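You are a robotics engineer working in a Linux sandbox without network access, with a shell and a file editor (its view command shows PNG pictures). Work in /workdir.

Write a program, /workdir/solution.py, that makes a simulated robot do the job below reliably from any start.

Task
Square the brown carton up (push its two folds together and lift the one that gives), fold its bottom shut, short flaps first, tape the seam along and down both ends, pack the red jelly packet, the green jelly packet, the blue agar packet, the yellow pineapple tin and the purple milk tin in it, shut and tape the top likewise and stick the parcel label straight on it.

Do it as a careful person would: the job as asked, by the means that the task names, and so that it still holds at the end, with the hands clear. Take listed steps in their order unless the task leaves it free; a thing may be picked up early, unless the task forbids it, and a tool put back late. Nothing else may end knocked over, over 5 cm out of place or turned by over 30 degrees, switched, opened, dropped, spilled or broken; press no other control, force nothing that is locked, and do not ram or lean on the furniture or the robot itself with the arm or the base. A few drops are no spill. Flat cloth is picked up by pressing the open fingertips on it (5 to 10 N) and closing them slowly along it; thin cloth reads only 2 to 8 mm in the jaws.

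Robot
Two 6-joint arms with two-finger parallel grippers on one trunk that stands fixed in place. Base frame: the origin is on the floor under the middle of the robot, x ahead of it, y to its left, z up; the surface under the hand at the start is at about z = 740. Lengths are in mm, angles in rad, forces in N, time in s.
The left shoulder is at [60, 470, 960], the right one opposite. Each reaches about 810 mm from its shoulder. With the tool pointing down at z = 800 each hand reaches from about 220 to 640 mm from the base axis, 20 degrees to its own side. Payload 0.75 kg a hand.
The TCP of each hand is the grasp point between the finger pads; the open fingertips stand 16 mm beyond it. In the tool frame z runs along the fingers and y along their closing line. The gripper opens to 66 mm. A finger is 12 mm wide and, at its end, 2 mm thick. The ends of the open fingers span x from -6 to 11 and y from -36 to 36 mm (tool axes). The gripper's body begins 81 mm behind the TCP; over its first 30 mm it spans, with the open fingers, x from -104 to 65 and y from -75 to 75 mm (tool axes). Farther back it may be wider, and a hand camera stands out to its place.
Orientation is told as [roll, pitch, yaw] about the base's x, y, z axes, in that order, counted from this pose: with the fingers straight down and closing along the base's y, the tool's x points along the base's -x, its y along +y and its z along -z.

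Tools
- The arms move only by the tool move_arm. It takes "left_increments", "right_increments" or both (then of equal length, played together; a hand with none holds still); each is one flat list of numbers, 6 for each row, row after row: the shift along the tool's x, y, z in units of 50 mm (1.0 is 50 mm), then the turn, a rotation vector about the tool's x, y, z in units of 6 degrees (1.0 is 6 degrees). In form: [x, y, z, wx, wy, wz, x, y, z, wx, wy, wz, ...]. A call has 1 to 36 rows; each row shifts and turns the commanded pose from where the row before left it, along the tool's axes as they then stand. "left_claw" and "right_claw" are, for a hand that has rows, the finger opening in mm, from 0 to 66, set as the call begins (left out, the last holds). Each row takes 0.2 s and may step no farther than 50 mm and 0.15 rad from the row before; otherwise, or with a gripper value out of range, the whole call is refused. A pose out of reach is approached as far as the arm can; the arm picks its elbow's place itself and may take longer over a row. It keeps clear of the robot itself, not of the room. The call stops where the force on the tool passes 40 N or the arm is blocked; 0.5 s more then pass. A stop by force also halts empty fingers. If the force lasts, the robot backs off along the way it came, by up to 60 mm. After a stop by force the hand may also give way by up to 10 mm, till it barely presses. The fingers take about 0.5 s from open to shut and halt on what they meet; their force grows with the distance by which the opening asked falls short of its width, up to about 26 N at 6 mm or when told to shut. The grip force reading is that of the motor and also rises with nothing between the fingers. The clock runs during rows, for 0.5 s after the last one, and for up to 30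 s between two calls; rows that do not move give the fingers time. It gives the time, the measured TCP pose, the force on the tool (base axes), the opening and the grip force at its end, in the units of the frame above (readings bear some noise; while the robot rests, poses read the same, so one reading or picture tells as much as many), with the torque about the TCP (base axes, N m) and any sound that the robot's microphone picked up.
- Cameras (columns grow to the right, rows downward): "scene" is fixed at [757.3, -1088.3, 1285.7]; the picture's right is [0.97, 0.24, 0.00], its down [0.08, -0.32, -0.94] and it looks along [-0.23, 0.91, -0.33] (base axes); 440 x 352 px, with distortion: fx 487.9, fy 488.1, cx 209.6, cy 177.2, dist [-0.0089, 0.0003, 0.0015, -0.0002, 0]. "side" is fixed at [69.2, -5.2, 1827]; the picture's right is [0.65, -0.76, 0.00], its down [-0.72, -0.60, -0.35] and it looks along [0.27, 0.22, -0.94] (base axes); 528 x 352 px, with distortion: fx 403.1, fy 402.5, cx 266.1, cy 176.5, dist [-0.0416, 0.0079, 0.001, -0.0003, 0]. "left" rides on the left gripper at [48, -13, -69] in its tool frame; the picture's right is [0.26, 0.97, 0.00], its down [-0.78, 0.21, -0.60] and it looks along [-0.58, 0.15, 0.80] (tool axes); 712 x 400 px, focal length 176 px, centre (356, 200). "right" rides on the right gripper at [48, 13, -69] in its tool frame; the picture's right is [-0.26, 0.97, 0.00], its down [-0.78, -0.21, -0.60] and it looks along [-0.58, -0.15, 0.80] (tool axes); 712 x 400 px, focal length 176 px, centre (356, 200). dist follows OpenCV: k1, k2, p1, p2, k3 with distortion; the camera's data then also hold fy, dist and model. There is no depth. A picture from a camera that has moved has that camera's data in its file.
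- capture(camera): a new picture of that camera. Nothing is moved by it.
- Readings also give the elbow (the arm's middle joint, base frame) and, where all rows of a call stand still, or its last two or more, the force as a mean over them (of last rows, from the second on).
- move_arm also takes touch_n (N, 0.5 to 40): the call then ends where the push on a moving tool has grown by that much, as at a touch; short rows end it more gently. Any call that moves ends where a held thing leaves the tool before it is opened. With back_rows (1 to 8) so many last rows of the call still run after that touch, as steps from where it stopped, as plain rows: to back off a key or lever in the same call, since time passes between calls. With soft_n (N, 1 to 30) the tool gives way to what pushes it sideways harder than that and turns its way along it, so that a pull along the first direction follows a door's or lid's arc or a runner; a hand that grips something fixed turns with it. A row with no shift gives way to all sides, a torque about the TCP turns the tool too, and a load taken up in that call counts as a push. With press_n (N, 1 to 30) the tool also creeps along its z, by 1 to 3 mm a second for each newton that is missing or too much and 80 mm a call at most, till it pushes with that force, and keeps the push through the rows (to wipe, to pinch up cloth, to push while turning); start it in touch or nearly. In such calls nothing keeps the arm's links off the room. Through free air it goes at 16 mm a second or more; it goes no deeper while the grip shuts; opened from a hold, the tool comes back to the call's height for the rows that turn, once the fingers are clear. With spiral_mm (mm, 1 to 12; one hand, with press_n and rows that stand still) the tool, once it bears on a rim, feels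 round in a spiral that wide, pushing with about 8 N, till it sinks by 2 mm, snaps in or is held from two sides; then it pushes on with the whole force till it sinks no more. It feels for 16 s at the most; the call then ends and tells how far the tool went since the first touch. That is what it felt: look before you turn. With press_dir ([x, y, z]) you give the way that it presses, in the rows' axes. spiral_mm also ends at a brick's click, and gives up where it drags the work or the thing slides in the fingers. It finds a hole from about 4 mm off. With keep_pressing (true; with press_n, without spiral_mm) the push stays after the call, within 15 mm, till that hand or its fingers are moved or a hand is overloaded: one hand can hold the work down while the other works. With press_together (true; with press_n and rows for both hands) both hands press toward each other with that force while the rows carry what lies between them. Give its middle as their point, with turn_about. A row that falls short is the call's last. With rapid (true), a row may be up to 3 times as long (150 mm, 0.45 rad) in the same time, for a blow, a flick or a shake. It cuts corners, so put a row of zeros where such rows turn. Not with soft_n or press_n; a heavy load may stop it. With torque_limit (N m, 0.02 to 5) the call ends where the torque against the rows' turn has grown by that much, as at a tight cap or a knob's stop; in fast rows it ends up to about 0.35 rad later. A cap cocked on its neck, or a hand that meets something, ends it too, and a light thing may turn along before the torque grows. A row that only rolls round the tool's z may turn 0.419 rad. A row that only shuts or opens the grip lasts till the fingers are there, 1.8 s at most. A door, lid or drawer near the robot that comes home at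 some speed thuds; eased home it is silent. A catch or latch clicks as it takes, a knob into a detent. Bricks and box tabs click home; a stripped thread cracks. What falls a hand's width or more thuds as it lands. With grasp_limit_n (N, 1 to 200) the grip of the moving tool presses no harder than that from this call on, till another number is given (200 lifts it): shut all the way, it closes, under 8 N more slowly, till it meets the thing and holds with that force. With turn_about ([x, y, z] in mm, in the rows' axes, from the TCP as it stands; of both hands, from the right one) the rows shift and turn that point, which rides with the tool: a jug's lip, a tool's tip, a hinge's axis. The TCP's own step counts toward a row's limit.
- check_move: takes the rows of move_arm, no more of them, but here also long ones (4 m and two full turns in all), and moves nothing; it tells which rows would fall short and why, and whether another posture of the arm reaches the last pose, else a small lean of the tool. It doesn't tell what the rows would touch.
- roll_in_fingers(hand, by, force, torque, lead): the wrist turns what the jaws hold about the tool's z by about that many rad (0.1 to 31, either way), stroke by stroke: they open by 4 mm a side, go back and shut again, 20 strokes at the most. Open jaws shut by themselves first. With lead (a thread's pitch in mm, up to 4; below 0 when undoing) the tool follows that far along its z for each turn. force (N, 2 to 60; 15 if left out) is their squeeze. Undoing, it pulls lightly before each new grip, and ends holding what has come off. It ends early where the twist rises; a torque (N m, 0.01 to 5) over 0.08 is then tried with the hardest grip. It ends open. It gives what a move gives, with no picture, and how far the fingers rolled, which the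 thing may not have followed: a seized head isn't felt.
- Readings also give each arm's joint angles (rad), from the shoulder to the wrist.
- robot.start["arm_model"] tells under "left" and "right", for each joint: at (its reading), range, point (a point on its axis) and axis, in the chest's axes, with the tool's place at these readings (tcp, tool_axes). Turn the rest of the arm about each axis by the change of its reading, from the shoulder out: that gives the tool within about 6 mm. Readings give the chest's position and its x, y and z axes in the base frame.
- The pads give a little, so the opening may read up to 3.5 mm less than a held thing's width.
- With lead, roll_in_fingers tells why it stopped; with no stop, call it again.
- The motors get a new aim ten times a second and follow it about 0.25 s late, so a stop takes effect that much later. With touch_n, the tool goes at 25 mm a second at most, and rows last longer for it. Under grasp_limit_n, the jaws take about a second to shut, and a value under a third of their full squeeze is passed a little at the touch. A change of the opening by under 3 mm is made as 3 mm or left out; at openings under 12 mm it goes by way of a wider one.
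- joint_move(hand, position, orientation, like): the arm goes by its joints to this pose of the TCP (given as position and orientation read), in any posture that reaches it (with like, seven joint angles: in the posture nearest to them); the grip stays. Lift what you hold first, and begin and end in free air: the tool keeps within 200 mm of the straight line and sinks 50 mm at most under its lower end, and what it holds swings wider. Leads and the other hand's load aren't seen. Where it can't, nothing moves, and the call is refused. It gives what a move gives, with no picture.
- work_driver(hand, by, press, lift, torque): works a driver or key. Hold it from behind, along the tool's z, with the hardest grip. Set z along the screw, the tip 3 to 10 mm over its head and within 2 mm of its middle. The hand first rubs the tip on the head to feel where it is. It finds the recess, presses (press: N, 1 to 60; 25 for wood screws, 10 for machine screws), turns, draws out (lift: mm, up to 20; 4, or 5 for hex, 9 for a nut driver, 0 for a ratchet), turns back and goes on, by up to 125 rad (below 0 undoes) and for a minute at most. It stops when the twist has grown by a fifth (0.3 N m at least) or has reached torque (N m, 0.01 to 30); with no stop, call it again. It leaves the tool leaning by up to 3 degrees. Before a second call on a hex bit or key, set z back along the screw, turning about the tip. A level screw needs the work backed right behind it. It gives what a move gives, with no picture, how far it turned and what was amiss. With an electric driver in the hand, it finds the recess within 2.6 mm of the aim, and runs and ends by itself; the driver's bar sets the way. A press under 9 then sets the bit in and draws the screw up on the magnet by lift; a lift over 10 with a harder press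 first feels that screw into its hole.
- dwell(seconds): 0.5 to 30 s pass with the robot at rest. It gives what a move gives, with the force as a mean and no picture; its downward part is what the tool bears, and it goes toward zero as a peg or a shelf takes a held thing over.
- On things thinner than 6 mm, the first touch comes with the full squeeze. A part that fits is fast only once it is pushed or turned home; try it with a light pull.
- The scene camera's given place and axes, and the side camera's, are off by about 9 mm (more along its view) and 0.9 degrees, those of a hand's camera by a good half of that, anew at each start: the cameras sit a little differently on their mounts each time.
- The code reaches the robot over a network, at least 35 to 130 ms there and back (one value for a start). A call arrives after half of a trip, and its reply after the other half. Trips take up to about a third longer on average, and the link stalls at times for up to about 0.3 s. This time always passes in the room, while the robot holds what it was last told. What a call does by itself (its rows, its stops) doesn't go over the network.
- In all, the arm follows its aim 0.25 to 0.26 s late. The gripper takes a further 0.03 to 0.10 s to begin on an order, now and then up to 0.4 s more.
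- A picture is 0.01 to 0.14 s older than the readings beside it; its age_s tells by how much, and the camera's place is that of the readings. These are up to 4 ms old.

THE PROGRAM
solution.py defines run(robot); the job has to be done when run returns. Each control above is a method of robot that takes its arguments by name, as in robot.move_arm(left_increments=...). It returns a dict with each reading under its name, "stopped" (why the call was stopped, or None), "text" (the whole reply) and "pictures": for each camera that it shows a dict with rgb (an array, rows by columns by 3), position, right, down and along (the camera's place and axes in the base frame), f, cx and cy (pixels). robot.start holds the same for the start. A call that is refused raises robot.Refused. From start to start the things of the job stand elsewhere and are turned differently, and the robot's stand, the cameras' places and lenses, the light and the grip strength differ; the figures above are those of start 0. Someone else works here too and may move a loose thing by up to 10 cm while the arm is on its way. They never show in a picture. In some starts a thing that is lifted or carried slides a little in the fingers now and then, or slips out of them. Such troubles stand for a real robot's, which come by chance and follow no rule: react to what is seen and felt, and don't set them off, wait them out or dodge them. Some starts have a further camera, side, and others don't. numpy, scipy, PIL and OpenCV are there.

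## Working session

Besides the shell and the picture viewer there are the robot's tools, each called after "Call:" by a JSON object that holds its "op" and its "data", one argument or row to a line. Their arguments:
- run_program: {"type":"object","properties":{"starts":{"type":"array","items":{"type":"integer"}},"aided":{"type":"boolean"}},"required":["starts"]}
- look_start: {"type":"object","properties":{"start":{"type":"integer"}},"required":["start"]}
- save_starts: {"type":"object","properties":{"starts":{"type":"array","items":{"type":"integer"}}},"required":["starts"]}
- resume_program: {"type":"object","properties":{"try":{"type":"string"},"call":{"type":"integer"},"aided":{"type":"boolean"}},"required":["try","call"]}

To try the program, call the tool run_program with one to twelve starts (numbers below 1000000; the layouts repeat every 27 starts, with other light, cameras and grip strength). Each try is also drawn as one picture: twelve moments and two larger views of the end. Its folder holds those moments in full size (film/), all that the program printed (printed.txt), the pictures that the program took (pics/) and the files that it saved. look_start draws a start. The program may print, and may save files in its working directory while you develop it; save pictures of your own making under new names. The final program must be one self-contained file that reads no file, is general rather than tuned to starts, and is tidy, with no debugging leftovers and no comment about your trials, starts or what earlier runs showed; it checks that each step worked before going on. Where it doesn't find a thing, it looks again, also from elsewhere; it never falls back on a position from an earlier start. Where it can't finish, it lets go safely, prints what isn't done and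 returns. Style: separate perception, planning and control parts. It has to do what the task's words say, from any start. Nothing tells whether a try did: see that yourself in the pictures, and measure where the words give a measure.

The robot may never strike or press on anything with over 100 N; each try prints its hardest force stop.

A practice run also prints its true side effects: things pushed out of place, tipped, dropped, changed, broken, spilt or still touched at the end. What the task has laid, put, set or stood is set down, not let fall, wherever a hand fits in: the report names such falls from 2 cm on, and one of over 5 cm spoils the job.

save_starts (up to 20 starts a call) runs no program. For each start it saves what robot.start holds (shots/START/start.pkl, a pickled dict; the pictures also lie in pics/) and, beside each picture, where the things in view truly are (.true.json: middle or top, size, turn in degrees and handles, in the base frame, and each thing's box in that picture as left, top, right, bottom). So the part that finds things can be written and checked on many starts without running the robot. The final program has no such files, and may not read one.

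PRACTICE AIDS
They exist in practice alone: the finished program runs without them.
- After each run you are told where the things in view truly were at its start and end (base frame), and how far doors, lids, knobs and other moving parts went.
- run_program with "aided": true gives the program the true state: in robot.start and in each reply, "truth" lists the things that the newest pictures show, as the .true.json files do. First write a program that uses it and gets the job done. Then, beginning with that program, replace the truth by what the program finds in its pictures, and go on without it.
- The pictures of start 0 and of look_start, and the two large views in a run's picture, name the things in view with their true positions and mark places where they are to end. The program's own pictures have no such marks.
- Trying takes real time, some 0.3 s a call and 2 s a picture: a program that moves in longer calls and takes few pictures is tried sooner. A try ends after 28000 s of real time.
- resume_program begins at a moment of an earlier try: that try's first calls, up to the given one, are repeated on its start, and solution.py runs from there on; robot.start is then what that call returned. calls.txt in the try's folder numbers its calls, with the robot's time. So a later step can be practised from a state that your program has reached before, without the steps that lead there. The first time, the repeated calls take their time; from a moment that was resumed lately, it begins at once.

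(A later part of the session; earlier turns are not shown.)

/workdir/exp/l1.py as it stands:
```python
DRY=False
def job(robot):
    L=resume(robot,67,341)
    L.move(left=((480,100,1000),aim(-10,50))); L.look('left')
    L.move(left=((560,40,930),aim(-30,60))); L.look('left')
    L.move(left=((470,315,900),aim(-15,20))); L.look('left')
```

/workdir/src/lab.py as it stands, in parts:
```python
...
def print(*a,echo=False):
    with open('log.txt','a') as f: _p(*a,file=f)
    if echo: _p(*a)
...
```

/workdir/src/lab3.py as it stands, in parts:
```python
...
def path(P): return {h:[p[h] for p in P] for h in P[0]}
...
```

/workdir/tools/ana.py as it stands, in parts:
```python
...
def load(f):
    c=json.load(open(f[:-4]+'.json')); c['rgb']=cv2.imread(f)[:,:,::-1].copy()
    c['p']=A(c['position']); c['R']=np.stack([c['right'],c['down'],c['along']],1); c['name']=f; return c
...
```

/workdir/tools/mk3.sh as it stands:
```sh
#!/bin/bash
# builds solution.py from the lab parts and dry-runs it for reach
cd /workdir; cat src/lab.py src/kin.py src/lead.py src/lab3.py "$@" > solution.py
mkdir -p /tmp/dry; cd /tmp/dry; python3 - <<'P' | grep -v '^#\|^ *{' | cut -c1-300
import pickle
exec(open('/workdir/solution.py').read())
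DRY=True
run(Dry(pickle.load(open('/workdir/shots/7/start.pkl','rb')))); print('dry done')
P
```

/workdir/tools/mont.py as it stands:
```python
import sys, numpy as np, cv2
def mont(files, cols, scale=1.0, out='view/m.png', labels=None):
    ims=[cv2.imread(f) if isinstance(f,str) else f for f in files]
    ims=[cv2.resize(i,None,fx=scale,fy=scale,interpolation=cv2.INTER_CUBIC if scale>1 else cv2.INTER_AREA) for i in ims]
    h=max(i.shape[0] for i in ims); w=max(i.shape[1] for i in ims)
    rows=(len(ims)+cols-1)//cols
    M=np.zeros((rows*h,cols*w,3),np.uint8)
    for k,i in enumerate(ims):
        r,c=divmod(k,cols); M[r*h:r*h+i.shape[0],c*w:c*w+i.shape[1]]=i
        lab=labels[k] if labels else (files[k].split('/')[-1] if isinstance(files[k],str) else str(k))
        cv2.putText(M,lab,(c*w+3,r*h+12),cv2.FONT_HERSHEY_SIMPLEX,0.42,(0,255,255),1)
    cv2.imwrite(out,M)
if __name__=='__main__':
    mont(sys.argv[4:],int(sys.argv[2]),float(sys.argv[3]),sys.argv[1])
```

```bash
cd /workdir; cat src/lab.py src/kin.py src/lead.py src/lab3.py
```

```text
import numpy as np, time, json, os, pickle
from scipy.spatial.transform import Rotation as Rot
np.set_printoptions(precision=1,suppress=True,linewidth=200)
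R0=np.diag([-1.,1,-1]); D=np.pi/180
A=np.array
def unit(v): v=np.asarray(v,float); return v/np.linalg.norm(v)
def rv(v): return Rot.from_rotvec(np.asarray(v,float)).as_matrix()
def lg(R): return Rot.from_matrix(R).as_rotvec()
def Rz(a): return rv([0,0,a])
def from_rpy(o): return Rot.from_euler('xyz',o).as_matrix()@R0
def rpy(R): return Rot.from_matrix(R@R0.T).as_euler('xyz').tolist()
def frame(z,y=None,x=None):
    z=unit(z)
    if y is not None: y=unit(A(y,float)-z*np.dot(y,z)); x=np.cross(y,z)
    else: x=unit(A(x,float)-z*np.dot(x,z)); y=np.cross(z,x)
    return np.stack([x,y,z],1)
def aim(az,tilt,roll=0):
    """tool leaning tilt deg from straight down toward azimuth az, rolled about its z"""
    return Rz(az*D)@rv([0,-tilt*D,0])@R0@Rz(roll*D)
_p=print
def print(*a,echo=False):
    with open('log.txt','a') as f: _p(*a,file=f)
    if echo: _p(*a)
if not os.getcwd().startswith('/workdir/runs'): print=_p
class Lab:
    def __init__(s,robot,cmd=None):
        s.r=robot; s.last=robot.start; s.n=0
        s.cmd={h:s.pose(h) for h in ('left','right')} if cmd is None else cmd
        s.truth={t['name']:t for t in robot.start.get('truth',[])}
    def pose(s,h): return A(s.last[h+'_position'],float),from_rpy(s.last[h+'_orientation'])
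    def show(s,tag,hs):
        r=s.last
        for h in hs:
            p,R=s.pose(h); c,C=s.cmd[h]
            print(f"#{s.n} {tag} t={r['time']} {h[0]} p={p} e={p-c} er={lg(R@C.T)/D} F={A(r[h+'_force'])} g={r[h+'_finger_gap']}/{r[h+'_finger_force']} q={np.round(np.delete(r[h+'_joint angles'],2),2).tolist()}", (r['stopped'] or '')[:70], r.get('sound','') )
    def rows(s,h,way,step,turn):
        p,R=s.cmd[h]; out=[]
        for q,Q in way:
            q=A(q,float); w=lg(R.T@Q)
            n=max(1,int(np.ceil(max(np.linalg.norm(q-p)/step,np.linalg.norm(w)/turn)-1e-6)))
            out.append((q,Q,n)); p,R=q,Q
        return out
    def move(s,left=None,right=None,step=25,turn=0.1,tag='',hold=0,**kw):
        ways={h:w for h,w in (('left',left),('right',right)) if w is not None}
        ways={h:([w] if isinstance(w,tuple) else list(w)) for h,w in ways.items()}
        m=max(len(w) for w in ways.values())
        ways={h:w+[w[-1]]*(m-len(w)) for h,w in ways.items()}
        seg={h:s.rows(h,w,step,turn) for h,w in ways.items()}
        P={h:[] for h in ways}
        for h in ways:
            p,R=s.cmd[h]
            for i in range(m):
                n=max(seg[g][i][2] for g in ways); q,Q,_=seg[h][i]; w=lg(R.T@Q)
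                for k in range(1,n+1): P[h].append((p+(q-p)*k/n,R@rv(w*k/n)))
                p,R=q,Q
            P[h]+=[P[h][-1]]*hold
        N=len(next(iter(P.values())))
        for h in ways:
            mg=[max(margin(ik(h,*x)),margin(ik(h,*x,True))) for x in P[h]]
            if min(mg)<0: print('  !! unreachable',h,tag,int(np.argmin(mg)),'of',N,P[h][int(np.argmin(mg))][0])
        for a in range(0,N,36):
            args=dict(kw)
            for h in ways:
                p,R=s.cmd[h]; inc=[]
                for q,Q in P[h][a:a+36]:
                    inc+=list(R.T@(q-p)/50)+list(lg(R.T@Q)/(6*D)); p,R=q,Q
                args[h+'_increments']=[float(x) for x in inc]; s.cmd[h]=(p,R)
            s.last=s.r.move_arm(**args); s.n+=1
            short=[k for k in s.last if 'out of reach' in k]
            if short:
                print('  !!',[l for l in s.last['text'].split('\n') if 'out of reach' in l])
                for k in short: s.cmd[k.split()[0]]=s.pose(k.split()[0])
            if s.last['stopped']:
                s.show(tag,ways)
                for h in ways: s.cmd[h]=s.pose(h)
                s.log(); return s.last
        s.show(tag,ways); s.log(); return s.last
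    def log(s):
        with open('state.pkl','ab') as f: pickle.dump((s.n,s.cmd,{k:v for k,v in s.last.items() if k not in('pictures','truth')}),f)
    def jm(s,h,p,R,like=None,tag='jm'):
        kw={} if like is None else {'like':[float(x) for x in like]}
        try: s.last=s.r.joint_move(hand=h,position=[float(x) for x in p],orientation=rpy(R),**kw)
        except s.r.Refused as e: print('refused',h,p,e); return None
        s.n+=1; s.cmd[h]=(A(p,float),R); s.show(tag,[h]); s.log(); return s.last
    def claw(s,h,g,n=4,**kw): return s.move(**{h:s.cmd[h],h+'_claw':g},hold=n-1,tag='claw',**kw)
    def cap(s,c):
        r=s.r.capture(camera=c); s.n+=1
        s.seen={t['name']:t for t in r.get('truth',[])}; s.truth.update(s.seen); s.log()
        return r['pictures'][c]
    def angles(s):
        print('   ',{n.replace('brown carton ',''):t['now'] for n,t in sorted(s.seen.items()) if 'now' in t},[(n,t['centre'],t['yaw'],t['tilt']) for n,t in s.seen.items() if n in('brown carton','red tape gun')])

    def settle(s,h,p,R,n=2,**kw):
        for i in range(n):
            m,M=s.pose(h); c,C=s.cmd[h]
            if np.linalg.norm(m-p)<1.5: break
            s.move(**{h:(c+(p-m),rv(lg(R@M.T))@C)},tag='settle',**kw)
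    def look(s,*cs):
        seen={}
        for c in cs: s.cap(c); seen.update(s.seen)
        s.seen=seen; s.angles()
def resume(robot,run,n):
    f=open([p for p in __import__('glob').glob(f'/workdir/runs/{run:03d}_*')][0]+'/state.pkl','rb'); cmd=None
    while True:
        try: k,c,r=pickle.load(f)
        except EOFError: break
        if k<=n: cmd=c
    L=Lab(robot,cmd); L.n=n; L.log(); return L
SH={'left':A([60.,470,960]),'right':A([60.,-470,960])}
LO=A([-3.054,-1.815,0.035,-3.054,-1.832,-3.054]); HI=A([3.054,1.2217,3.106,3.054,2.199,3.054])
RC=A([[0,0,1.],[0,1,0],[-1,0,0]])
def Ry(a): return rv([0,a,0])
def Rx(a): return rv([a,0,0])
def canon(h,q7):
    q=np.delete(A(q7,float),2)
    return q*(A([-1,1,1,-1,1,-1]) if h=='left' else 1)
def uncanon(h,q): return np.insert(A(q)*(A([-1,1,1,-1,1,-1]) if h=='left' else 1),2,0.)
def fk(h,q):
    a,s,e,r,p,w=q
    B=Rz(a); el=SH[h]+B@A([305.9*np.sin(s+.196),0,305.9*np.cos(s+.196)])
    F=B@Ry(s+e-np.pi/2); wr=el+300*F[:,0]
    R=F@Rx(r)@Ry(p)@Rx(w)@RC
    return wr+199.8*R[:,2],R,el,wr
def ik(h,p,R,flip=False):
    d=A(p,float)-199.8*R[:,2]-SH[h]; a=np.arctan2(d[1],d[0]); rr=np.hypot(d[0],d[1]); L=np.linalg.norm(d)
    c=(L*L-305.9**2-300**2)/(2*305.9*300)
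    if abs(c)>1: return None
    b=np.arccos(c); s=np.arctan2(rr,d[2])-np.arctan2(300*np.sin(b),305.9+300*np.cos(b))-.196; e=b+.196
    M=(Rz(a)@Ry(s+e-np.pi/2)).T@R@RC.T
    pit=np.arccos(np.clip(M[0,0],-1,1))*(-1 if flip else 1); sg=np.sign(pit) or 1
    r=np.arctan2(sg*M[1,0],-sg*M[2,0]); w=np.arctan2(sg*M[0,1],sg*M[0,2])
    return A([a,s,e,r,pit,w])
def margin(q): return -1 if q is None else float(min((q-LO).min(),(HI-q).min()))
def jac(h,q):
    a,s,e,r,p,w=q; tcp,R,el,wr=fk(h,q); B=Rz(a); F=B@Ry(s+e-np.pi/2)
    ax=[A([0,0,1.]),B[:,1],B[:,1],F[:,0],(F@Rx(r))[:,1],R[:,2]]; pt=[SH[h],SH[h],el,wr,wr,wr]
    return A([np.r_[np.cross(x,tcp-o),x] for x,o in zip(ax,pt)]).T
def lead(h,q,s):
    p,R,el,wr=fk(h,q); ax=jac(h,q)[3:].T; ua=np.sin(q[1]+.196); fa=np.cos(q[1]+q[2]-np.pi/2)
    gz=ax@np.cross(R[:,2],[0,0,-1.]); gx=ax@np.cross(R[:,0],[0,0,-1.])
    sag=A([0,-17.3*ua-8.9*fa-3.4*gz[1],-6.9*fa-4.9*gz[2],-6.8*gz[3]+3.4*gx[3],-4.2*gz[4]+2*gx[4],0])
    fr=A([2,6.5+13*abs(ua),7+2*gz[2],3.5,3.5,3.5])
    return (sag+fr*s)/1000
def near(h,p,R,q0):
    c=[q for q in (ik(h,p,R),ik(h,p,R,True)) if q is not None]
    if not c: return None
    return min(c,key=lambda q:np.abs(q-q0).sum())
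Z=A([0,0,1.]); HANDS=('left','right')
class Fault(Exception): pass
def box(yaw): U=A([np.cos(yaw*D),np.sin(yaw*D),0]); return U,np.cross(Z,U)
def path(P): return {h:[p[h] for p in P] for h in P[0]}
OFF7={'left':A([.42,-.32,.3,-.66,.14,-.1])*D,'right':A([.35,-.17,.51,-.34,-1.48,-.66])*D}
class Lab3(Lab):
    def __init__(s,robot,off=None):
        s.r=robot; s.last=robot.start; s.n=0; s.off=off or OFF7
        s.truth={t['name']:t for t in robot.start.get('truth',[])}
        s.cmd,s.des,s.q,s.fs={},{},{},{}; s.load={h:0. for h in SH}; s.F={h:np.zeros(3) for h in SH}; s.point={h:np.zeros(3) for h in SH}; s.com={h:np.zeros(3) for h in SH}
        for h in SH: s.sync(h)
    def read(s,h): return A(s.last[h+'_position'],float),from_rpy(s.last[h+'_orientation'])
    def joints(s,h): return canon(h,s.last[h+'_joint angles'])+s.off[h]
    def pose(s,h): return fk(h,s.joints(h))[:2]
    def sync(s,h): s.cmd[h]=s.read(h); s.des[h]=s.pose(h); s.q[h]=s.joints(h); s.fs[h]=np.zeros(6); s.F[h]=np.zeros(3)
    def log(s):
        with open('state.pkl','ab') as f: pickle.dump((s.n,dict(s.cmd),dict({k:v for k,v in s.last.items() if k not in('pictures','truth')},des=s.des,fs=s.fs,q=s.q,load=s.load,F=s.F)),f)
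    def show(s,tag,hs):
        r=s.last
        for h in hs:
            p,R=s.pose(h); c,C=s.des[h]
            print(f"#{s.n} {tag} {h[0]} p={np.round(p).astype(int)} e={p-c} er={lg(R@C.T)/D} F={np.round(r[h+'_force']).astype(int)} g={r[h+'_finger_gap']:.0f}/{r[h+'_finger_force']:.0f} q={np.round(s.joints(h),2).tolist()}", (r['stopped'] or '')[:90], *[f'{k}:{v}' for k,v in r.items() if 'sound' in k or 'hear' in k or 'microph' in k])
    def aimat(s,h,q,f,F=None):
        c=q-s.off[h]+lead(h,q,f)
        R=fk(h,q)[1]; F=np.zeros(3) if F is None else F; W=s.load[h]*Z
        c=c+jac(h,q).T@np.r_[F+W,np.cross(R@s.point[h],F)+np.cross(R@s.com[h],W)]/1000/A([75,270,200,75,150,11.])
        return fk(h,c)[:2]
    def jm(s,h,p,R,flip=False,tag='jm'):
        q=ik(h,p,R,flip)
        if margin(q)<0: raise Fault(f'jm unreachable {h} {p} {q}')
        c=s.aimat(h,q,np.zeros(6))
        s.last=s.r.joint_move(hand=h,position=c[0].tolist(),orientation=rpy(c[1]),like=uncanon(h,q).tolist())
        s.n+=1; s.cmd[h]=c; s.des[h]=(A(p,float),R); s.q[h]=q; s.fs[h]=np.zeros(6); s.show(tag,[h]); s.log()
        if s.last['stopped']: raise Fault(s.last['stopped'])
    def move(s,left=None,right=None,step=25,turn=0.1,tag='',hold=0,may_stop=False,**kw):
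        ways={h:([w] if isinstance(w,tuple) else list(w)) for h,w in (('left',left),('right',right)) if w is not None}
        m=max(len(w) for w in ways.values()); ways={h:w+[w[-1]]*(m-len(w)) for h,w in ways.items()}
        cnt=np.ones(m,int)
        for h,w in ways.items():
            p,R=s.des[h]
            for i,(q,Q,*_) in enumerate(w):
                cnt[i]=max(cnt[i],np.ceil(max(np.linalg.norm(A(q)-p)/step,np.linalg.norm(lg(R.T@Q))/turn)-1e-6)); p,R=A(q,float),Q
        P={}
        for h,w in ways.items():
            p,R=s.des[h]; j=s.q[h]; f=s.fs[h]; P[h]=[]; F0=s.F[h]
            for (q,Q,*F),n in zip(w,cnt):
                F=A(F[0],float) if F else np.zeros(3); q=A(q,float); t=lg(R.T@Q)
                for k in range(1,n+1):
                    d=(p+(q-p)*k/n,R@rv(t*k/n)); j2=near(h,*d,j)
                    if margin(j2)<.02 or np.abs(j2-j).max()>.6 or j2[2]<.42: raise Fault(f'ik {h} {tag} {d[0]} {None if j2 is None else np.round(j2,2).tolist()} from {np.round(j,2).tolist()}')
                    f=np.clip(f+(j2-j)/.004,-1,1); j=j2
                    P[h].append((s.aimat(h,j,f,F0+(F-F0)*k/n),d,j,f))
                p,R,F0=q,Q,F
            s.F[h]=F0
            P[h]+=[P[h][-1]]*hold
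        Q={h:[] for h in ways}; prev=dict(s.cmd)
        for i in range(len(P[h])):
            n=int(max(np.ceil(max(np.linalg.norm(P[g][i][0][0]-prev[g][0])/48,np.linalg.norm(lg(prev[g][1].T@P[g][i][0][1]))/.145,1e-3)) for g in ways))
            for g in ways:
                (p,R),(q,S)=prev[g],P[g][i][0]; t=lg(R.T@S); prev[g]=(q,S)
                Q[g]+=[((p+(q-p)*k/n,R@rv(t*k/n)),*P[g][i][1:]) for k in range(1,n+1)]
        P=Q; N=len(P[h])
        for a in range(0,N,36):
            args=dict(kw)
            for h in ways:
                p,R=s.cmd[h]; inc=[]
                for (q,Q),*_ in P[h][a:a+36]:
                    inc+=list(R.T@(q-p)/50)+list(lg(R.T@Q)/(6*D)); p,R=q,Q
                args[h+'_increments']=[float(x) for x in inc]; s.cmd[h],s.des[h],s.q[h],s.fs[h]=P[h][a:a+36][-1]
            s.last=s.r.move_arm(**args); s.n+=1
            short=[l for l in s.last['text'].split('\n') if 'out of reach' in l]
            if short: s.show(tag,ways); raise Fault(str(short))
            if s.last['stopped']:
                s.show(tag,ways)
                for h in ways: s.sync(h)
                s.log()
                if may_stop: return s.last
                raise Fault(s.last['stopped'])
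        s.show(tag,ways); s.log(); return s.last
    def claw(s,h,g,n=4,**kw): return s.move(**{h:(*s.des[h],s.F[h]),h+'_claw':g},hold=n-1,tag='claw',**kw)
    def by(s,h,d,**kw): return s.move(**{h:(s.des[h][0]+d,s.des[h][1])},**kw)
    def wait(s,t): s.last=s.r.dwell(seconds=t); s.n+=1; s.log()
def resume(robot,run,n,off=None):
    f=open(sorted(__import__('glob').glob(f'/workdir/runs/{run:03d}_*'))[0]+'/state.pkl','rb'); L=Lab3(robot,off)
    while True:
        try: k,c,r=pickle.load(f)
        except EOFError: break
        if k<=n: L.cmd,L.des,L.fs,L.q=c,r['des'],r['fs'],r['q']; L.last=r; L.load=r.get('load',L.load); L.F=r.get('F',L.F)
    if 'load' not in L.last:
        for h in SH: L.q[h]=L.q[h]+L.off[h]; L.des[h]=fk(h,L.q[h])[:2]
    L.n=n; L.log(); return L
class Dry:
    """stands in for the robot so that a plan's reach can be checked offline"""
    def __init__(s,last): s.start=last; s.l=dict(last,text='',stopped=None,pictures={c:None for c in('left','right','scene','side')})
    def __getattr__(s,n): return lambda **k: s.l
def run(robot):
    try: job(robot)
    except Fault as e: print('FAULT',e,echo=True) if print is not _p else _p('FAULT',e)
```

```bash
cd /workdir; cat exp/gun.py exp/g8.py exp/h1.py exp/p6.py; cat tools/lg3.sh tools/lr.py tools/vs.py tools/ana.py
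```

```text
def gunpose(L,cam='scene'):
    """roller middle and gun axes in the right tool's frame"""
    L.look(cam)
    if DRY: return A([169,-34,122.]),53.
    g=L.truth['red tape gun']; p,R=L.pose('right'); c=R.T@(A(g['centre'])-p); h=R.T@(A(g['handles'][0])-p)
    a=unit((c-h)*[1,0,1]); ro=c+141*a+A([0,-50,0]); beta=np.arctan2(a[0],a[2])/D
    print('   gun: c',c,'h',h,'beta %.1f'%beta,'roller',ro,[(n,t) for n,t in L.seen.items() if 'tape' in n and 'gun' not in n])
    return ro,beta
def stroke(L,C,yaw,pitch=53,RO=A([169,-34,122.])):
    U,V=box(yaw); L.point['right']=RO; L.com['right']=A([56,10,37.]); L.load['right']=4
    def at(u,z,lean,fu=0,fz=0,v=0):
        R=rv(lean*D*V)@aim(yaw+90,pitch); return (C+u*U+v*V+z*Z-R@RO,R,fu*U+fz*Z)
    def lk(*cams):
        L.seen={}; seen={}
        for c in cams: L.cap(c); seen.update(L.seen)
        if DRY: return
        g=L.truth['red tape gun']; p,R=L.pose('right'); c=A(g['centre']); h=A(g['handles'][0]); d=c-h
        n=unit(np.cross(unit(d),R[:,1])); a=unit(rv(-np.arctan2(16.5,93)*n)@d); b=np.cross(n,a); ro=c+141*a-50*b
        t=L.truth['brown carton']; U2,V2=box(t['yaw']); C2=A([*t['centre'][:2],0])+76.5*V2; B=A([U2,V2,Z]); x=B@(ro-C2); am=R@A([np.sin(pitch*D),0,np.cos(pitch*D)])
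        print('   roller',x,'lean %.1f (hand %.1f) side %.1f'%(np.arctan2(-a@U,-a[2])/D,np.arctan2(-am@U,-am[2])/D,np.arcsin(a@V)/D),'box',C2[:2],t['yaw'],t['tilt'],[seen[n]['now'] for n in seen if 'k bottom' in n or 'front bottom' in n],[t for n,t in seen.items() if 'tape' in n and 'gun' not in n],'T',A(L.last['right_wrist_torque'])@V)
    return at,lk
DRY=False
def job(robot):
    L=resume(robot,33,94)
    C=A([422,8,0.]); yaw=-52; U,V=box(yaw)
    def tip(u,v,z,az,tilt,F=(0,0)): R=aim(az,tilt); return (C+u*U+v*V+z*Z-R@A([0,0,16]),R,F[0]*V+F[1]*Z)
    L.move(left=[tip(40,0,918,-90,45,(0,-4)),tip(30,0,918,-108,50,(0,-4)),tip(30,0,914,-108,50,(0,-16))],step=4,turn=.05,left_claw=66)
    G=A([460,-365,740.]); a,b=box(10); G=G-17*b
    R=aim(10,0); p=G-90*a+33*Z
    L.move(right=[((380,-330,1000),aim(30,10)),(p+120*Z,R),(p+40*Z,R)],right_claw=50); L.move(right=(p,R),step=10)
    L.claw('right',0,n=8,grasp_limit_n=200)
    L.load['right']=2
    def piv(x,z,pitch,d=13): R=aim(10,pitch); return (G+x*a+z*Z-R@A([0,0,d]),R)
    L.move(right=[piv(153-243*np.cos(t*D)-t*.6,243*np.sin(t*D)+20*np.cos(t*D),0) for t in (15,30,45,60,75)],step=15)
    L.load['right']=4
    L.move(right=[piv(0,275,0),piv(-60,275,-36)]); gunpose(L)
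    L.load['right']=2
    L.move(right=[piv(-153+243*np.cos(t*D)-25*np.sin(t*D),243*np.sin(t*D)+33*np.cos(t*D),-36*(t/70)**2) for t in (68,55,40,25,12,0)],step=15); gunpose(L)
    L.load['right']=0
    L.claw('right',50,n=4); gunpose(L)
    L.move(right=piv(58,21,0,0),step=10); L.claw('right',0,n=8); gunpose(L)
    L.load['right']=2
    L.move(right=[piv(-153+211*np.cos(t*D)-13*np.sin(t*D),211*np.sin(t*D)+17*np.cos(t*D),max(0,t-45),3) for t in (15,30,45,60,75,90)],step=15)
    L.load['right']=4
    L.move(right=[piv(-100,260,45,3)]); gunpose(L); L.look('right')
DRY=False
def job(robot):
    L=resume(robot,53,148); L.load['right']=4; L.com['right']=A([56,10,37.])
    G=A([460,-345,740.]); a,b=box(10); G=G-17*b
    def piv(x,z,pitch,d=-5): R=aim(10,pitch); return (G+x*a+z*Z-R@A([0,0,d]),R)
    L.move(left=((330,260,1020),aim(-60,30)),right=[piv(-141,260,53),piv(-141,232,53)])
    L.load['right']=2
    L.move(right=[piv(-141+211*np.cos(t*D),12+211*np.sin(t*D)+14*np.cos(t*D),max(0,t-37)) for t in (88,75,60,45,30,15,5,1)],step=15); gunpose(L)
    L.load['right']=0
    L.claw('right',55,n=4); L.by('right',Z*150); gunpose(L)
    def hands(cx,cy,z,yaw,roll,sw,out=0,f=0):
        o={}
        for h,s,phi,w in (('left',1,-45,-35),('right',-1,30,-43)):
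            B=Rz(yaw*D)@Rx(roll*D); R=B@Rx(phi*D)@frame([s,0,0],x=Z)@Ry(sw*w*D)
            o[h]=(A([cx,cy,z])-s*(108.75+out)*B[:,0]-R@A([0,0,16]),R,s*f*B[:,0])
        return o
    x,y,yaw=420.5,7,-52
    for h in SH: L.jm(h,*hands(x,y,900,yaw,0,1,50)[h][:2])
    L.move(**path([hands(x,y,861,yaw,0,1,25),hands(x,y,861,yaw,0,1,6)]),left_claw=60,right_claw=60,step=10)
    L.move(**hands(x,y,861,yaw,0,1,4,8),hold=2); L.look('scene')
    L.move(**path([hands(x,y,910,yaw,0,1,4,8),hands(420,5,920,-88,0,.5,2,8)]),step=15); L.look('scene')
    L.move(**path([hands(420,5,920,-88,r,.5-r/180,2,8) for r in range(15,91,15)])); L.look('scene')
    L.move(**path([hands(420,5,920,-88,r,.5-r/180,2,8) for r in range(105,181,15)])); L.look('scene')
    L.move(**path([hands(405,5,880,-46,180,-1,4,8),hands(405,5,800,-46,180,-1,4,8)]),step=15); L.look('scene')
    L.move(**hands(405,5,785,-46,180,-1,4,8),step=5)
    L.move(**path([hands(405,5,785,-46,180,-1,4,0),hands(405,5,790,-46,180,-1,30,0)]),step=5); L.look('scene')
DRY=False
def job(robot):
    L=resume(robot,66,295)
    def where(yaw0=-47):
        L.look('scene')
        if DRY: return A([414,13,0.]),yaw0,*box(yaw0)
        t=L.truth['brown carton']; U,V=box(t['yaw']); C=A([*t['centre'][:2],0])-76.5*V; print(C,t['yaw']); return C,t['yaw'],U,V
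    C,yaw,U,V=where()
    def tip(u,v,z,az,tilt,F=(0,0)): R=aim(az,tilt); return (C+u*U+v*V+z*Z-R@A([0,0,16]),R,F[0]*V+F[1]*Z)
    L.move(left=[tip(0,0,925,-90,40),tip(30,0,915,-66,28)],left_claw=66,hold=3)
    L.move(left=[tip(30,0,880,-66,28,(0,-2)),tip(30,0,842,-66,28,(0,-8))],step=6)
    L.move(left=[tip(30,0,841,-90,35,(0,-6)),tip(30,0,841,-108,50,(0,-6)),tip(30,0,839,-108,50,(0,-16))],step=6,turn=.06); C,yaw,U,V=where()
    a,b=box(11); G=A([464,-347,740.])-17*b
    def piv(x,z,pitch,d=13): R=aim(11,pitch); return (G+x*a+z*Z-R@A([0,0,d]),R)
    L.move(right=[piv(60,200,0,0),piv(60,80,0,0)],right_claw=55)
    L.move(right=piv(60,21,0,0),step=10); L.claw('right',0,n=8,grasp_limit_n=200)
    L.load['right']=2
    L.move(right=[piv(-153+211*np.cos(t*D)-13*np.sin(t*D),211*np.sin(t*D)+17*np.cos(t*D),max(0,t-45),3) for t in (15,30,45,60,75,90)],step=15)
    L.load['right']=4
    L.move(right=[piv(-100,260,45,3)]); RO,beta=gunpose(L)
    at,lk=stroke(L,C,yaw,beta,RO); dz=-75
    L.move(right=[at(-150,900,0,v=-140),at(-150,800,0,v=-60),at(-140,852+dz,0,v=-4)])
    L.move(left=[tip(30,0,914+dz,-114,55,(0,-18))],turn=.04)
    L.move(right=at(-123,852+dz,0,v=-4),step=5)
    L.move(right=at(-121,852+dz,-3,fu=11,v=-7),step=5,hold=3); lk('scene')
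    L.move(right=[at(-121,903+dz,0,fu=11,v=-7)],step=6); lk('scene')
    L.move(right=[at(-122,905+dz,5,fu=2),at(-122,930+dz,8,fu=1),at(-97,930+dz,8)],step=6); lk('scene')
    L.move(right=[at(-97,921+dz,8,fz=-14)],step=4,hold=2); lk('scene')
    L.move(right=at(-70,921+dz,8,fz=-13,fu=2.5),step=7)
    L.move(left=[tip(30,0,918+dz,-114,55),tip(30,15,960+dz,-114,55),tip(-10,110,1000+dz,-100,55)],step=10); lk('scene')
    L.move(right=at(0,921+dz,15,fz=-13,fu=2.5),step=7); lk('scene')
    L.move(right=at(96,921+dz,45,fz=-9,fu=2.5),step=7); lk('scene')
    L.move(left=[tip(-35,0,970+dz,-75,45),tip(-35,0,925+dz,-75,45)],step=15)
    L.move(left=[tip(-35,0,914+dz,-75,45,(0,-4)),tip(-35,0,912+dz,-75,45,(0,-20))],step=4); lk('scene')
    L.move(right=[at(100,922+dz,58,fu=3),at(138,922+dz,62,fu=3),at(138,898+dz,66,fu=1,fz=-2)],step=5); lk('scene')
    L.move(right=[at(121,896+dz,68,fu=-8,fz=-1)],step=5); lk('scene')
    L.move(right=at(121,851+dz,68,fu=-8,fz=-2),step=5); lk('scene')
    L.move(right=at(121,853+dz,34,fu=-5),step=5,turn=.05); lk('scene')
    L.move(right=[at(160,853+dz,40),at(200,950+dz,30,v=-100)],step=15); lk('scene')
    L.move(left=[tip(-35,0,918+dz,-75,45),tip(-35,0,980+dz,-75,45),tip(-150,0,990+dz,-60,35)],left_claw=66); lk('left','scene')
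#!/bin/bash
/workdir/tools/lg.sh | cut -c1-260 | sed -e 's/[a-z]*[BW]: [0-9.]*,\?//g' -e 's/array//g' -e 's/\] [0-9-]* [0-9]* \[.*T \(-\?[0-9]*\.[0-9][0-9]\)[0-9]*/] T \1/' -e 's/ g=[0-9]*\/0 *$//'
import cv2,glob,sys
sys.path.insert(0,'/workdir/tools')
from mont import mont
d=sorted(glob.glob('/workdir/runs/*'))[-1]; n=int(sys.argv[1]) if len(sys.argv)>1 else 2
fs=sorted(glob.glob(d+'/pics/*left.png'))[-n:]+sorted(glob.glob(d+'/pics/*right.png'))[-n:]
mont([cv2.imread(f) for f in fs],max(n,2),float(sys.argv[2]) if len(sys.argv)>2 else .7,'/workdir/view/a.png',[f.split('/')[-1] for f in fs])
import cv2,sys,glob,numpy as np
sys.path.insert(0,'/workdir/tools')
from mont import mont
# usage: vs.py run cam last cols scale [x0 y0 x1 y1]
a=sys.argv; d=sorted(glob.glob(f'/workdir/runs/{int(a[1]):03d}_*'))[0]
fs=sorted(glob.glob(f'{d}/pics/*{a[2]}.png'))[-int(a[3]):]
c=[int(x) for x in a[6:10]] or [0,0,999,999]
mont([cv2.imread(f)[c[1]:c[3],c[0]:c[2]] for f in fs],int(a[4]),float(a[5]),'/workdir/view/a.png',[f.split('/')[-1][:3] for f in fs])
import sys,glob,cv2
exec(open('/workdir/src/lab.py').read()); exec(open('/workdir/src/kin.py').read())
from scipy.ndimage import map_coordinates, gaussian_filter
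from scipy.optimize import least_squares
sys.path.insert(0,'/workdir/tools')
from mont import mont
def rundir(r,s=None): return sorted(glob.glob(f'/workdir/runs/{r:03d}_start{"*" if s is None else s}'))[0]
def states(d):
    f=open(d+'/state.pkl','rb'); out=[]
    while True:
        try: out.append(pickle.load(f))
        except EOFError: return out
def load(f):
    c=json.load(open(f[:-4]+'.json')); c['rgb']=cv2.imread(f)[:,:,::-1].copy()
    c['p']=A(c['position']); c['R']=np.stack([c['right'],c['down'],c['along']],1); c['name']=f; return c
def proj(c,X,p=None,R=None):
    p=c['p'] if p is None else p; R=c['R'] if R is None else R
    Y=(np.asarray(X,float)-p)@R; z=np.maximum(Y[...,2],1e-3); x=Y[...,0]/z; y=Y[...,1]/z
    if 'dist' in c:
        k1,k2,p1,p2,k3=c['dist']; r=np.minimum(x*x+y*y,2); s=1+k1*r+k2*r*r
        x,y=x*s+2*p1*x*y+p2*(r+2*x*x),y*s+p1*(r+2*y*y)+2*p2*x*y
    return np.stack([c['cx']-.5+c['f']*x,c['cy']-.5+c.get('fy',c['f'])*y],-1)
def truth(s):
    T={}
    for f in glob.glob(f'/workdir/shots/{s%27}/pics/*.true.json'):
        for t in json.load(open(f))['things']: T[t['name']]=t
    return T
def carton_frame(T):
    # least squares over the parts' known offsets
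    K={'brown carton':(0,0),'brown carton inside':(0,-39.5),'brown carton back wall':(150.7,0),'brown carton right wall':(180.5,0),'brown carton left wall':(-30,0),'brown carton back bottom flap':(150.7,-83.7),'brown carton back top flap':(150.7,83.7),'brown carton front bottom flap':(0,-83.7),'brown carton front top flap':(0,83.7),'brown carton left bottom flap':(-30,-80),'brown carton right bottom flap':(180.5,-80),'brown carton left top flap':(-30,80)}
    a=A([K[n] for n in K if n in T]); b=A([T[n].get('centre',T[n].get('top'))[:2] for n in K if n in T])
    a0=a-a.mean(0); b0=b-b.mean(0); th=np.arctan2((a0[:,0]*b0[:,1]-a0[:,1]*b0[:,0]).sum(),(a0*b0).sum())
    R=Rz(th); return np.r_[b.mean(0)-R[:2,:2]@a.mean(0),740],R
```

```bash
cd /workdir; sed -i 's/67,341/67,340/' exp/l1.py; tools/mk3.sh exp/gun.py exp/l1.py; python3 -c "
import json
t=json.load(open('shots/7/pics/000_side.true.json')) if __import__('os').path.exists('shots/7/pics/000_side.true.json') else None
print(t)
"; ls shots/7 shots/7/pics
```

```text
dry done
{'time_s': 0.0, 'things': [{'name': 'brown carton', 'centre': [440.0, -13.0, 742.0], 'size': [210.0, 91.0, 4.0], 'yaw': -96.0, 'tilt': 0, 'foot_top_z': [740.0, 743.0]}, {'name': 'red jelly packet', 'centre': [299.0, 198.0, 755.0], 'size': [75.0, 50.0, 30.0], 'yaw': -99.0, 'tilt': 0, 'foot_top_z': [740.0, 770.0], 'box': [188, 207, 217, 230]}, {'name': 'brown carton inside', 'top': [401.0, -9.0, 818.0], 'size': [198.0, 138.0], 'yaw': -96.0}, {'name': 'green jelly packet', 'centre': [414.0, 221.0, 755.0], 'size': [75.0, 50.0, 30.0], 'yaw': -92.0, 'tilt': 0, 'foot_top_z': [740.0, 770.0], 'box': [167, 177, 196, 201]}, {'name': 'blue agar packet', 'centre': [407.0, 323.0, 752.0], 'size': [70.0, 42.0, 24.0], 'yaw': -88.0, 'tilt': 0, 'foot_top_z': [740.0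, 764.0], 'box': [144, 193, 167, 215]}, {'name': 'yellow pineapple tin', 'centre': [320.0, 332.0, 758.0], 'size': [52.0, 52.0, 36.0], 'yaw': -97.0, 'tilt': 0, 'foot_top_z': [740.0, 776.0], 'box': [149, 220, 169, 239]}, {'name': 'purple milk tin', 'centre': [369.0, -496.0, 757.0], 'size': [48.0, 48.0, 34.0], 'yaw': -90.0, 'tilt': 0, 'foot_top_z': [740.0, 774.0], 'box': [381, 106, 398, 123]}, {'name': 'parcel label', 'centre': [583.0, 287.0, 815.0], 'size': [76.0, 114.0, 0.0], 'yaw': -105.0, 'tilt': 0, 'foot_top_z': [814.0, 816.0], 'box': [140, 126, 153, 152]}, {'name': 'brown carton back bottom flap', 'centre': [341.0, -153.0, 751.0], 'handles': [[308.0, -184.0, 751.0]], 'moves': 'turns', 'axis': [-0.11, -0.99, 0.0], 'pivot': [379.0, -157.0, 751.0], 'now': 0.0, 'shut_open': [90.0, 0.0], 'box': [266, 143, 333, 183]}, {'name': 'brown carton front bottom flap', 'centre': [357.0, -4.0, 742.0], 'handles': [[331.0, 33.0, 742.0]], 'moves': 'turns', 'axis': [0.11, 0.99, 0.0], 'pivot': [395.0, -8.0, 742.0], 'now': 0.0, 'shut_open': [90.0, 0.0], 'box': [228, 162, 289, 199]}, {'name': 'brown carton left bottom flap', 'centre': [364.0, 26.0, 748.0], 'handles': [[332.0, 5.0, 749.0]], 'moves': 'turns', 'axis': [-0.11, -0.99, 0.03], 'pivot': [402.0, 22.0, 748.0], 'now': 0.0, 'shut_open': [90.0, 0.0], 'box': [220, 162, 271, 197]}, {'name': 'brown carton back wall', 'centre': [425.0, -162.0, 751.0], 'moves': 'turns', 'axis': [-0.99, 0.11, 0.0], 'pivot': [413.0, -266.0, 749.0], 'now': 178.0, 'shut_open': [90.0, 0.0], 'box': [256, 131, 327, 162]}, {'name': 'brown carton right bottom flap', 'centre': [342.0, -183.0, 744.0], 'handles': [[315.0, -156.0, 744.0]], 'moves': 'turns', 'axis': [0.11, 0.99, -0.03], 'pivot': [380.0, -187.0, 744.0], 'now': -0.0, 'shut_open': [90.0, 0.0]}, {'name': 'brown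 carton left wall', 'centre': [444.0, 17.0, 748.0], 'moves': 'turns', 'axis': [-0.99, 0.11, 0.0], 'pivot': [436.0, -57.0, 749.0], 'now': 2.0, 'shut_open': [90.0, 0.0], 'box': [212, 138, 264, 176]}, {'name': 'brown carton right wall', 'centre': [421.0, -192.0, 744.0], 'moves': 'turns', 'axis': [-0.99, 0.11, 0.0], 'pivot': [429.0, -117.0, 743.0], 'now': 2.0, 'shut_open': [90.0, 0.0]}, {'name': 'brown carton back top flap', 'centre': [508.0, -171.0, 751.0], 'handles': [[538.0, -174.0, 751.0]], 'moves': 'turns', 'axis': [0.11, 0.99, 0.0], 'pivot': [470.0, -167.0, 751.0], 'now': 0.0, 'shut_open': [90.0, 0.0], 'box': [249, 99, 313, 135]}]}
shots/7:
pics
start.pkl

shots/7/pics:
000_left.json
000_left.png
000_left.true.json
000_right.json
000_right.png
000_right.true.json
000_scene.json
000_scene.png
000_scene.true.json
000_side.json
000_side.png
000_side.true.json
```

Call:
{"op": "resume_program", "data": {
  "try": "067_start7",
  "call": 340,
  "aided": true
}}

```text
start 7: the program ran to its end; ended at 621 s after 6 calls; force stops 0; side effects: pc gun is still touched; picture: runs/069_start7/film.png
truly, at the start (base frame, mm): brown carton middle [440.0, -13.0, 742.0], turned -96.0 degrees; red jelly packet middle [299.0, 198.0, 755.0], turned -99.0 degrees; brown carton inside top [401.0, -9.0, 818.0], turned -96.0 degrees; green jelly packet middle [414.0, 221.0, 755.0], turned -92.0 degrees; blue agar packet middle [407.0, 323.0, 752.0], turned -88.0 degrees; yellow pineapple tin middle [320.0, 332.0, 758.0], turned -97.0 degrees; purple milk tin middle [369.0, -496.0, 757.0], turned -90.0 degrees; parcel label middle [583.0, 287.0, 815.0], turned -105.0 degrees; brown carton back bottom flap middle [341.0, -153.0, 751.0], turned to 0.0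 degrees (shut 90.0, open 0.0); brown carton front bottom flap middle [357.0, -4.0, 742.0], turned to 0.0 degrees (shut 90.0, open 0.0); brown carton left bottom flap middle [364.0, 26.0, 748.0], turned to 0.0 degrees (shut 90.0, open 0.0); brown carton back wall middle [425.0, -162.0, 751.0], turned to 178.0 degrees (shut 90.0, open 0.0); brown carton right bottom flap middle [342.0, -183.0, 744.0], turned to -0.0 degrees (shut 90.0, open 0.0); brown carton left wall middle [444.0, 17.0, 748.0], turned to 2.0 degrees (shut 90.0, open 0.0); brown carton right wall middle [421.0, -192.0, 744.0], turned to 2.0 degrees (shut 90.0, open 0.0); brown carton back top flap middle [508.0, -171.0, 751.0], turned to 0.0 degrees (shut 90.0, open 0.0)
truly, at the end (base frame, mm): brown carton middle [469.0, 66.0, 787.0], turned -46.0 degrees; parcel label middle [583.0, 287.0, 815.0], turned -105.0 degrees; red tape gun middle [500.0, -222.0, 1018.0], turned 129.0 degrees; label feeder middle [608.0, 280.0, 777.0], turned -105.0 degrees; brown carton front top flap middle [442.0, 39.0, 833.0], turned to 90.3 degrees (shut 90.0, open 0.0); brown carton right top flap middle [463.0, -39.0, 829.0], turned to 90.0 degrees (shut 90.0, open 0.0); brown carton back top flap middle [389.0, -17.0, 833.0], turned to 90.3 degrees (shut 90.0, open 0.0); brown carton right wall middle [490.0, -65.0, 787.0], turned to 88.8 degrees (shut 90.0, open 0.0); brown carton back bottom flap middle [389.0, -17.0, 742.0], turned to 90.1 degrees (shut 90.0, open 0.0); brown carton back wall middle [361.0, -44.0, 787.0], turned to 91.2 degrees (shut 90.0, open 0.0); carton leaflet middle [759.0, -33.0, 873.0], turned -88.0 degrees
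truly, parts that move: brown carton back bottom flap turns from 90 (shut) to 0 (open) degrees: 0 at the start, 0 to 90.1 on the way, 90.1 at the end; brown carton front bottom flap turns from 90 (shut) to 0 (open) degrees: 0 at the start, 0 to 0 on the way, 0 at the end; brown carton left bottom flap turns from 90 (shut) to 0 (open) degrees: 0 at the start, 0 to 0 on the way, 0 at the end; brown carton back wall turns from 90 (shut) to 0 (open) degrees: 178 at the start, 91.2 to 178 on the way, 91.2 at the end; brown carton right bottom flap turns from 90 (shut) to 0 (open) degrees: -0 at the start, -0 to -0 on the way, -0 at the end; brown carton left wall turns from 90 (shut) to 0 (open) degrees: 2 at the start, 2 to 88.9 on the way, 88.8 at the end; brown carton right wall turns from 90 (shut) to 0 (open) degrees: 2 at the start, 2 to 88.8 on the way, 88.8 at the end; brown carton back top flap turns from 90 (shut) to 0 (open) degrees: 0 at the start, 0 to 90.3 on the way, 90.3 at the end
```

```bash
cd /workdir; ls runs/069_start7/pics; python3 tools/vs.py 69 left 3 2 1.0
```

```text
411_scene.json
411_scene.png
413_left.json
413_left.png
415_left.json
415_left.png
417_left.json
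417_left.png
```

View /workdir/view/a.png

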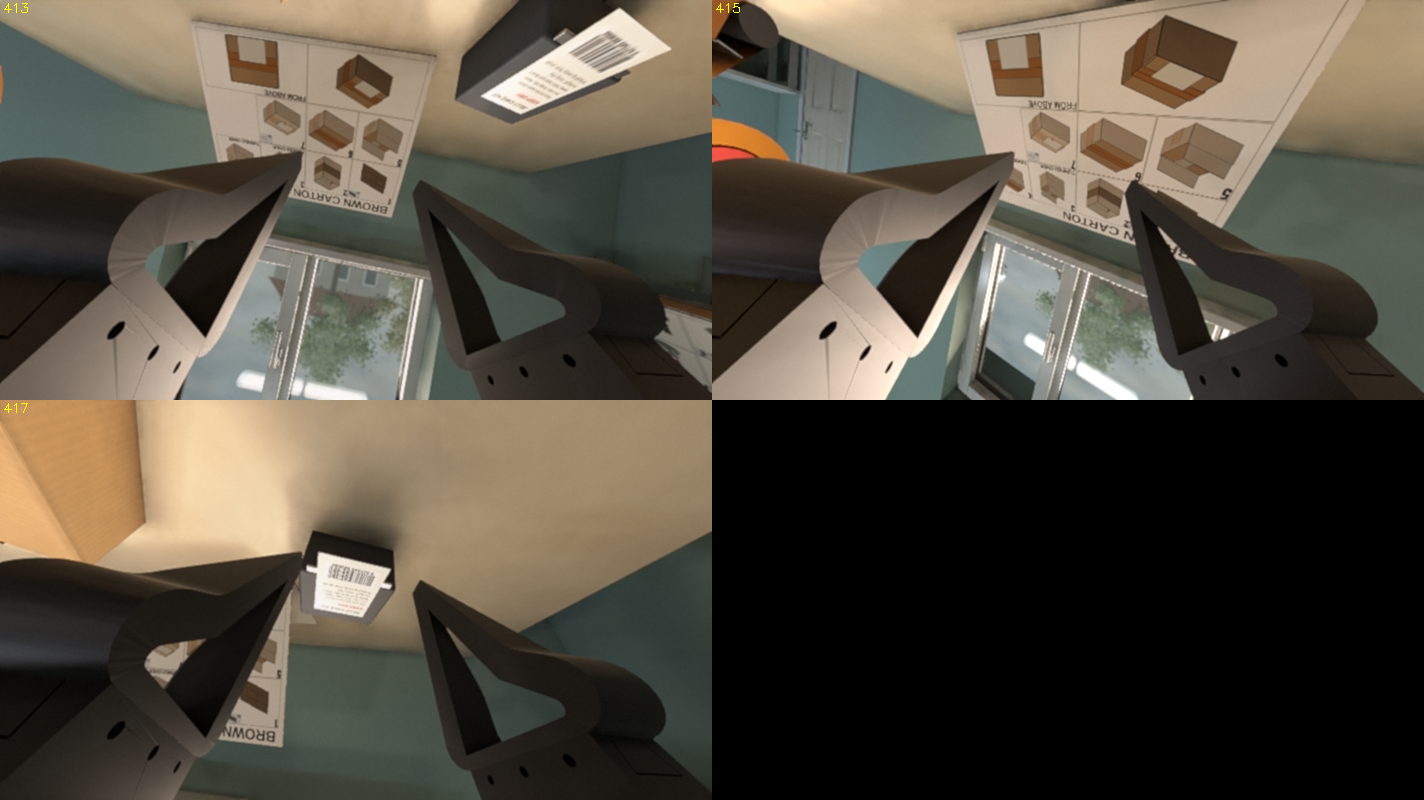

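```bash
cd /workdir; python3 - <<'P'
import cv2,numpy as np
im=cv2.imread('runs/069_start7/pics/415_left.png')
a=cv2.resize(cv2.rotate(im[0:170,230:620],cv2.ROTATE_180),None,fx=3,fy=3,interpolation=cv2.INTER_CUBIC)
im=cv2.imread('runs/069_start7/pics/413_left.png')
b=cv2.resize(cv2.rotate(im[0:140,440:690],cv2.ROTATE_180),None,fx=3,fy=3,interpolation=cv2.INTER_CUBIC)
im=cv2.imread('runs/069_start7/pics/417_left.png')
c=cv2.resize(cv2.rotate(im[110:250,280:420],cv2.ROTATE_180),None,fx=3,fy=3,interpolation=cv2.INTER_CUBIC)
cv2.imwrite('view/a.png',np.vstack([a,np.hstack([b,c])]))
P
cat runs/069_start7/log.txt | cut -c1-250
```

```text
#341  l p=[ 479   99 1000] e=[-0.6 -1.4  0.1] er=[-0.3  0.1 -0.1] F=[-6  7 -1] g=66/0 q=[-0.91, 0.33, 1.57, 0.88, 0.73, -1.26] 
    {'back bottom flap': 90.1, 'back top flap': 90.3, 'back wall': 91.2, 'front top flap': 90.3, 'left top flap': 90.0, 'left wall': 88.8, 'right top flap': 90.0, 'right wall': 88.8} [('red tape gun', [500.0, -223.0, 1017.0], 129.0, 88)]
#343  l p=[561  40 931] e=[ 0.9 -0.5  0.8] er=[-0.2  0.1  0.5] F=[-6  4  4] g=66/0 q=[-0.78, 0.63, 1.42, 1.3, 0.23, -1.43] 
    {'back bottom flap': 90.1, 'back top flap': 90.3, 'back wall': 91.2, 'front top flap': 90.3, 'left top flap': 90.0, 'left wall': 88.8, 'right top flap': 90.0, 'right wall': 88.8} [('red tape gun', [500.0, -222.0, 1017.0], 129.0, 88)]
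#345  l p=[470 313 898] e=[ 0.  -2.4 -1.7] er=[-0.1 -0.3 -0. ] F=[ 8 -4 -4] g=66/0 q=[-0.39, 0.19, 1.94, 0.07, 0.67, -0.17] 
    {'back bottom flap': 90.1, 'back top flap': 90.3, 'back wall': 91.2, 'front top flap': 90.3, 'left top flap': 90.0, 'left wall': 88.8, 'right top flap': 90.0, 'right wall': 88.8} [('brown carton', [469.0, 66.0, 787.0], -46.0, 90), ('red tape gun'
```

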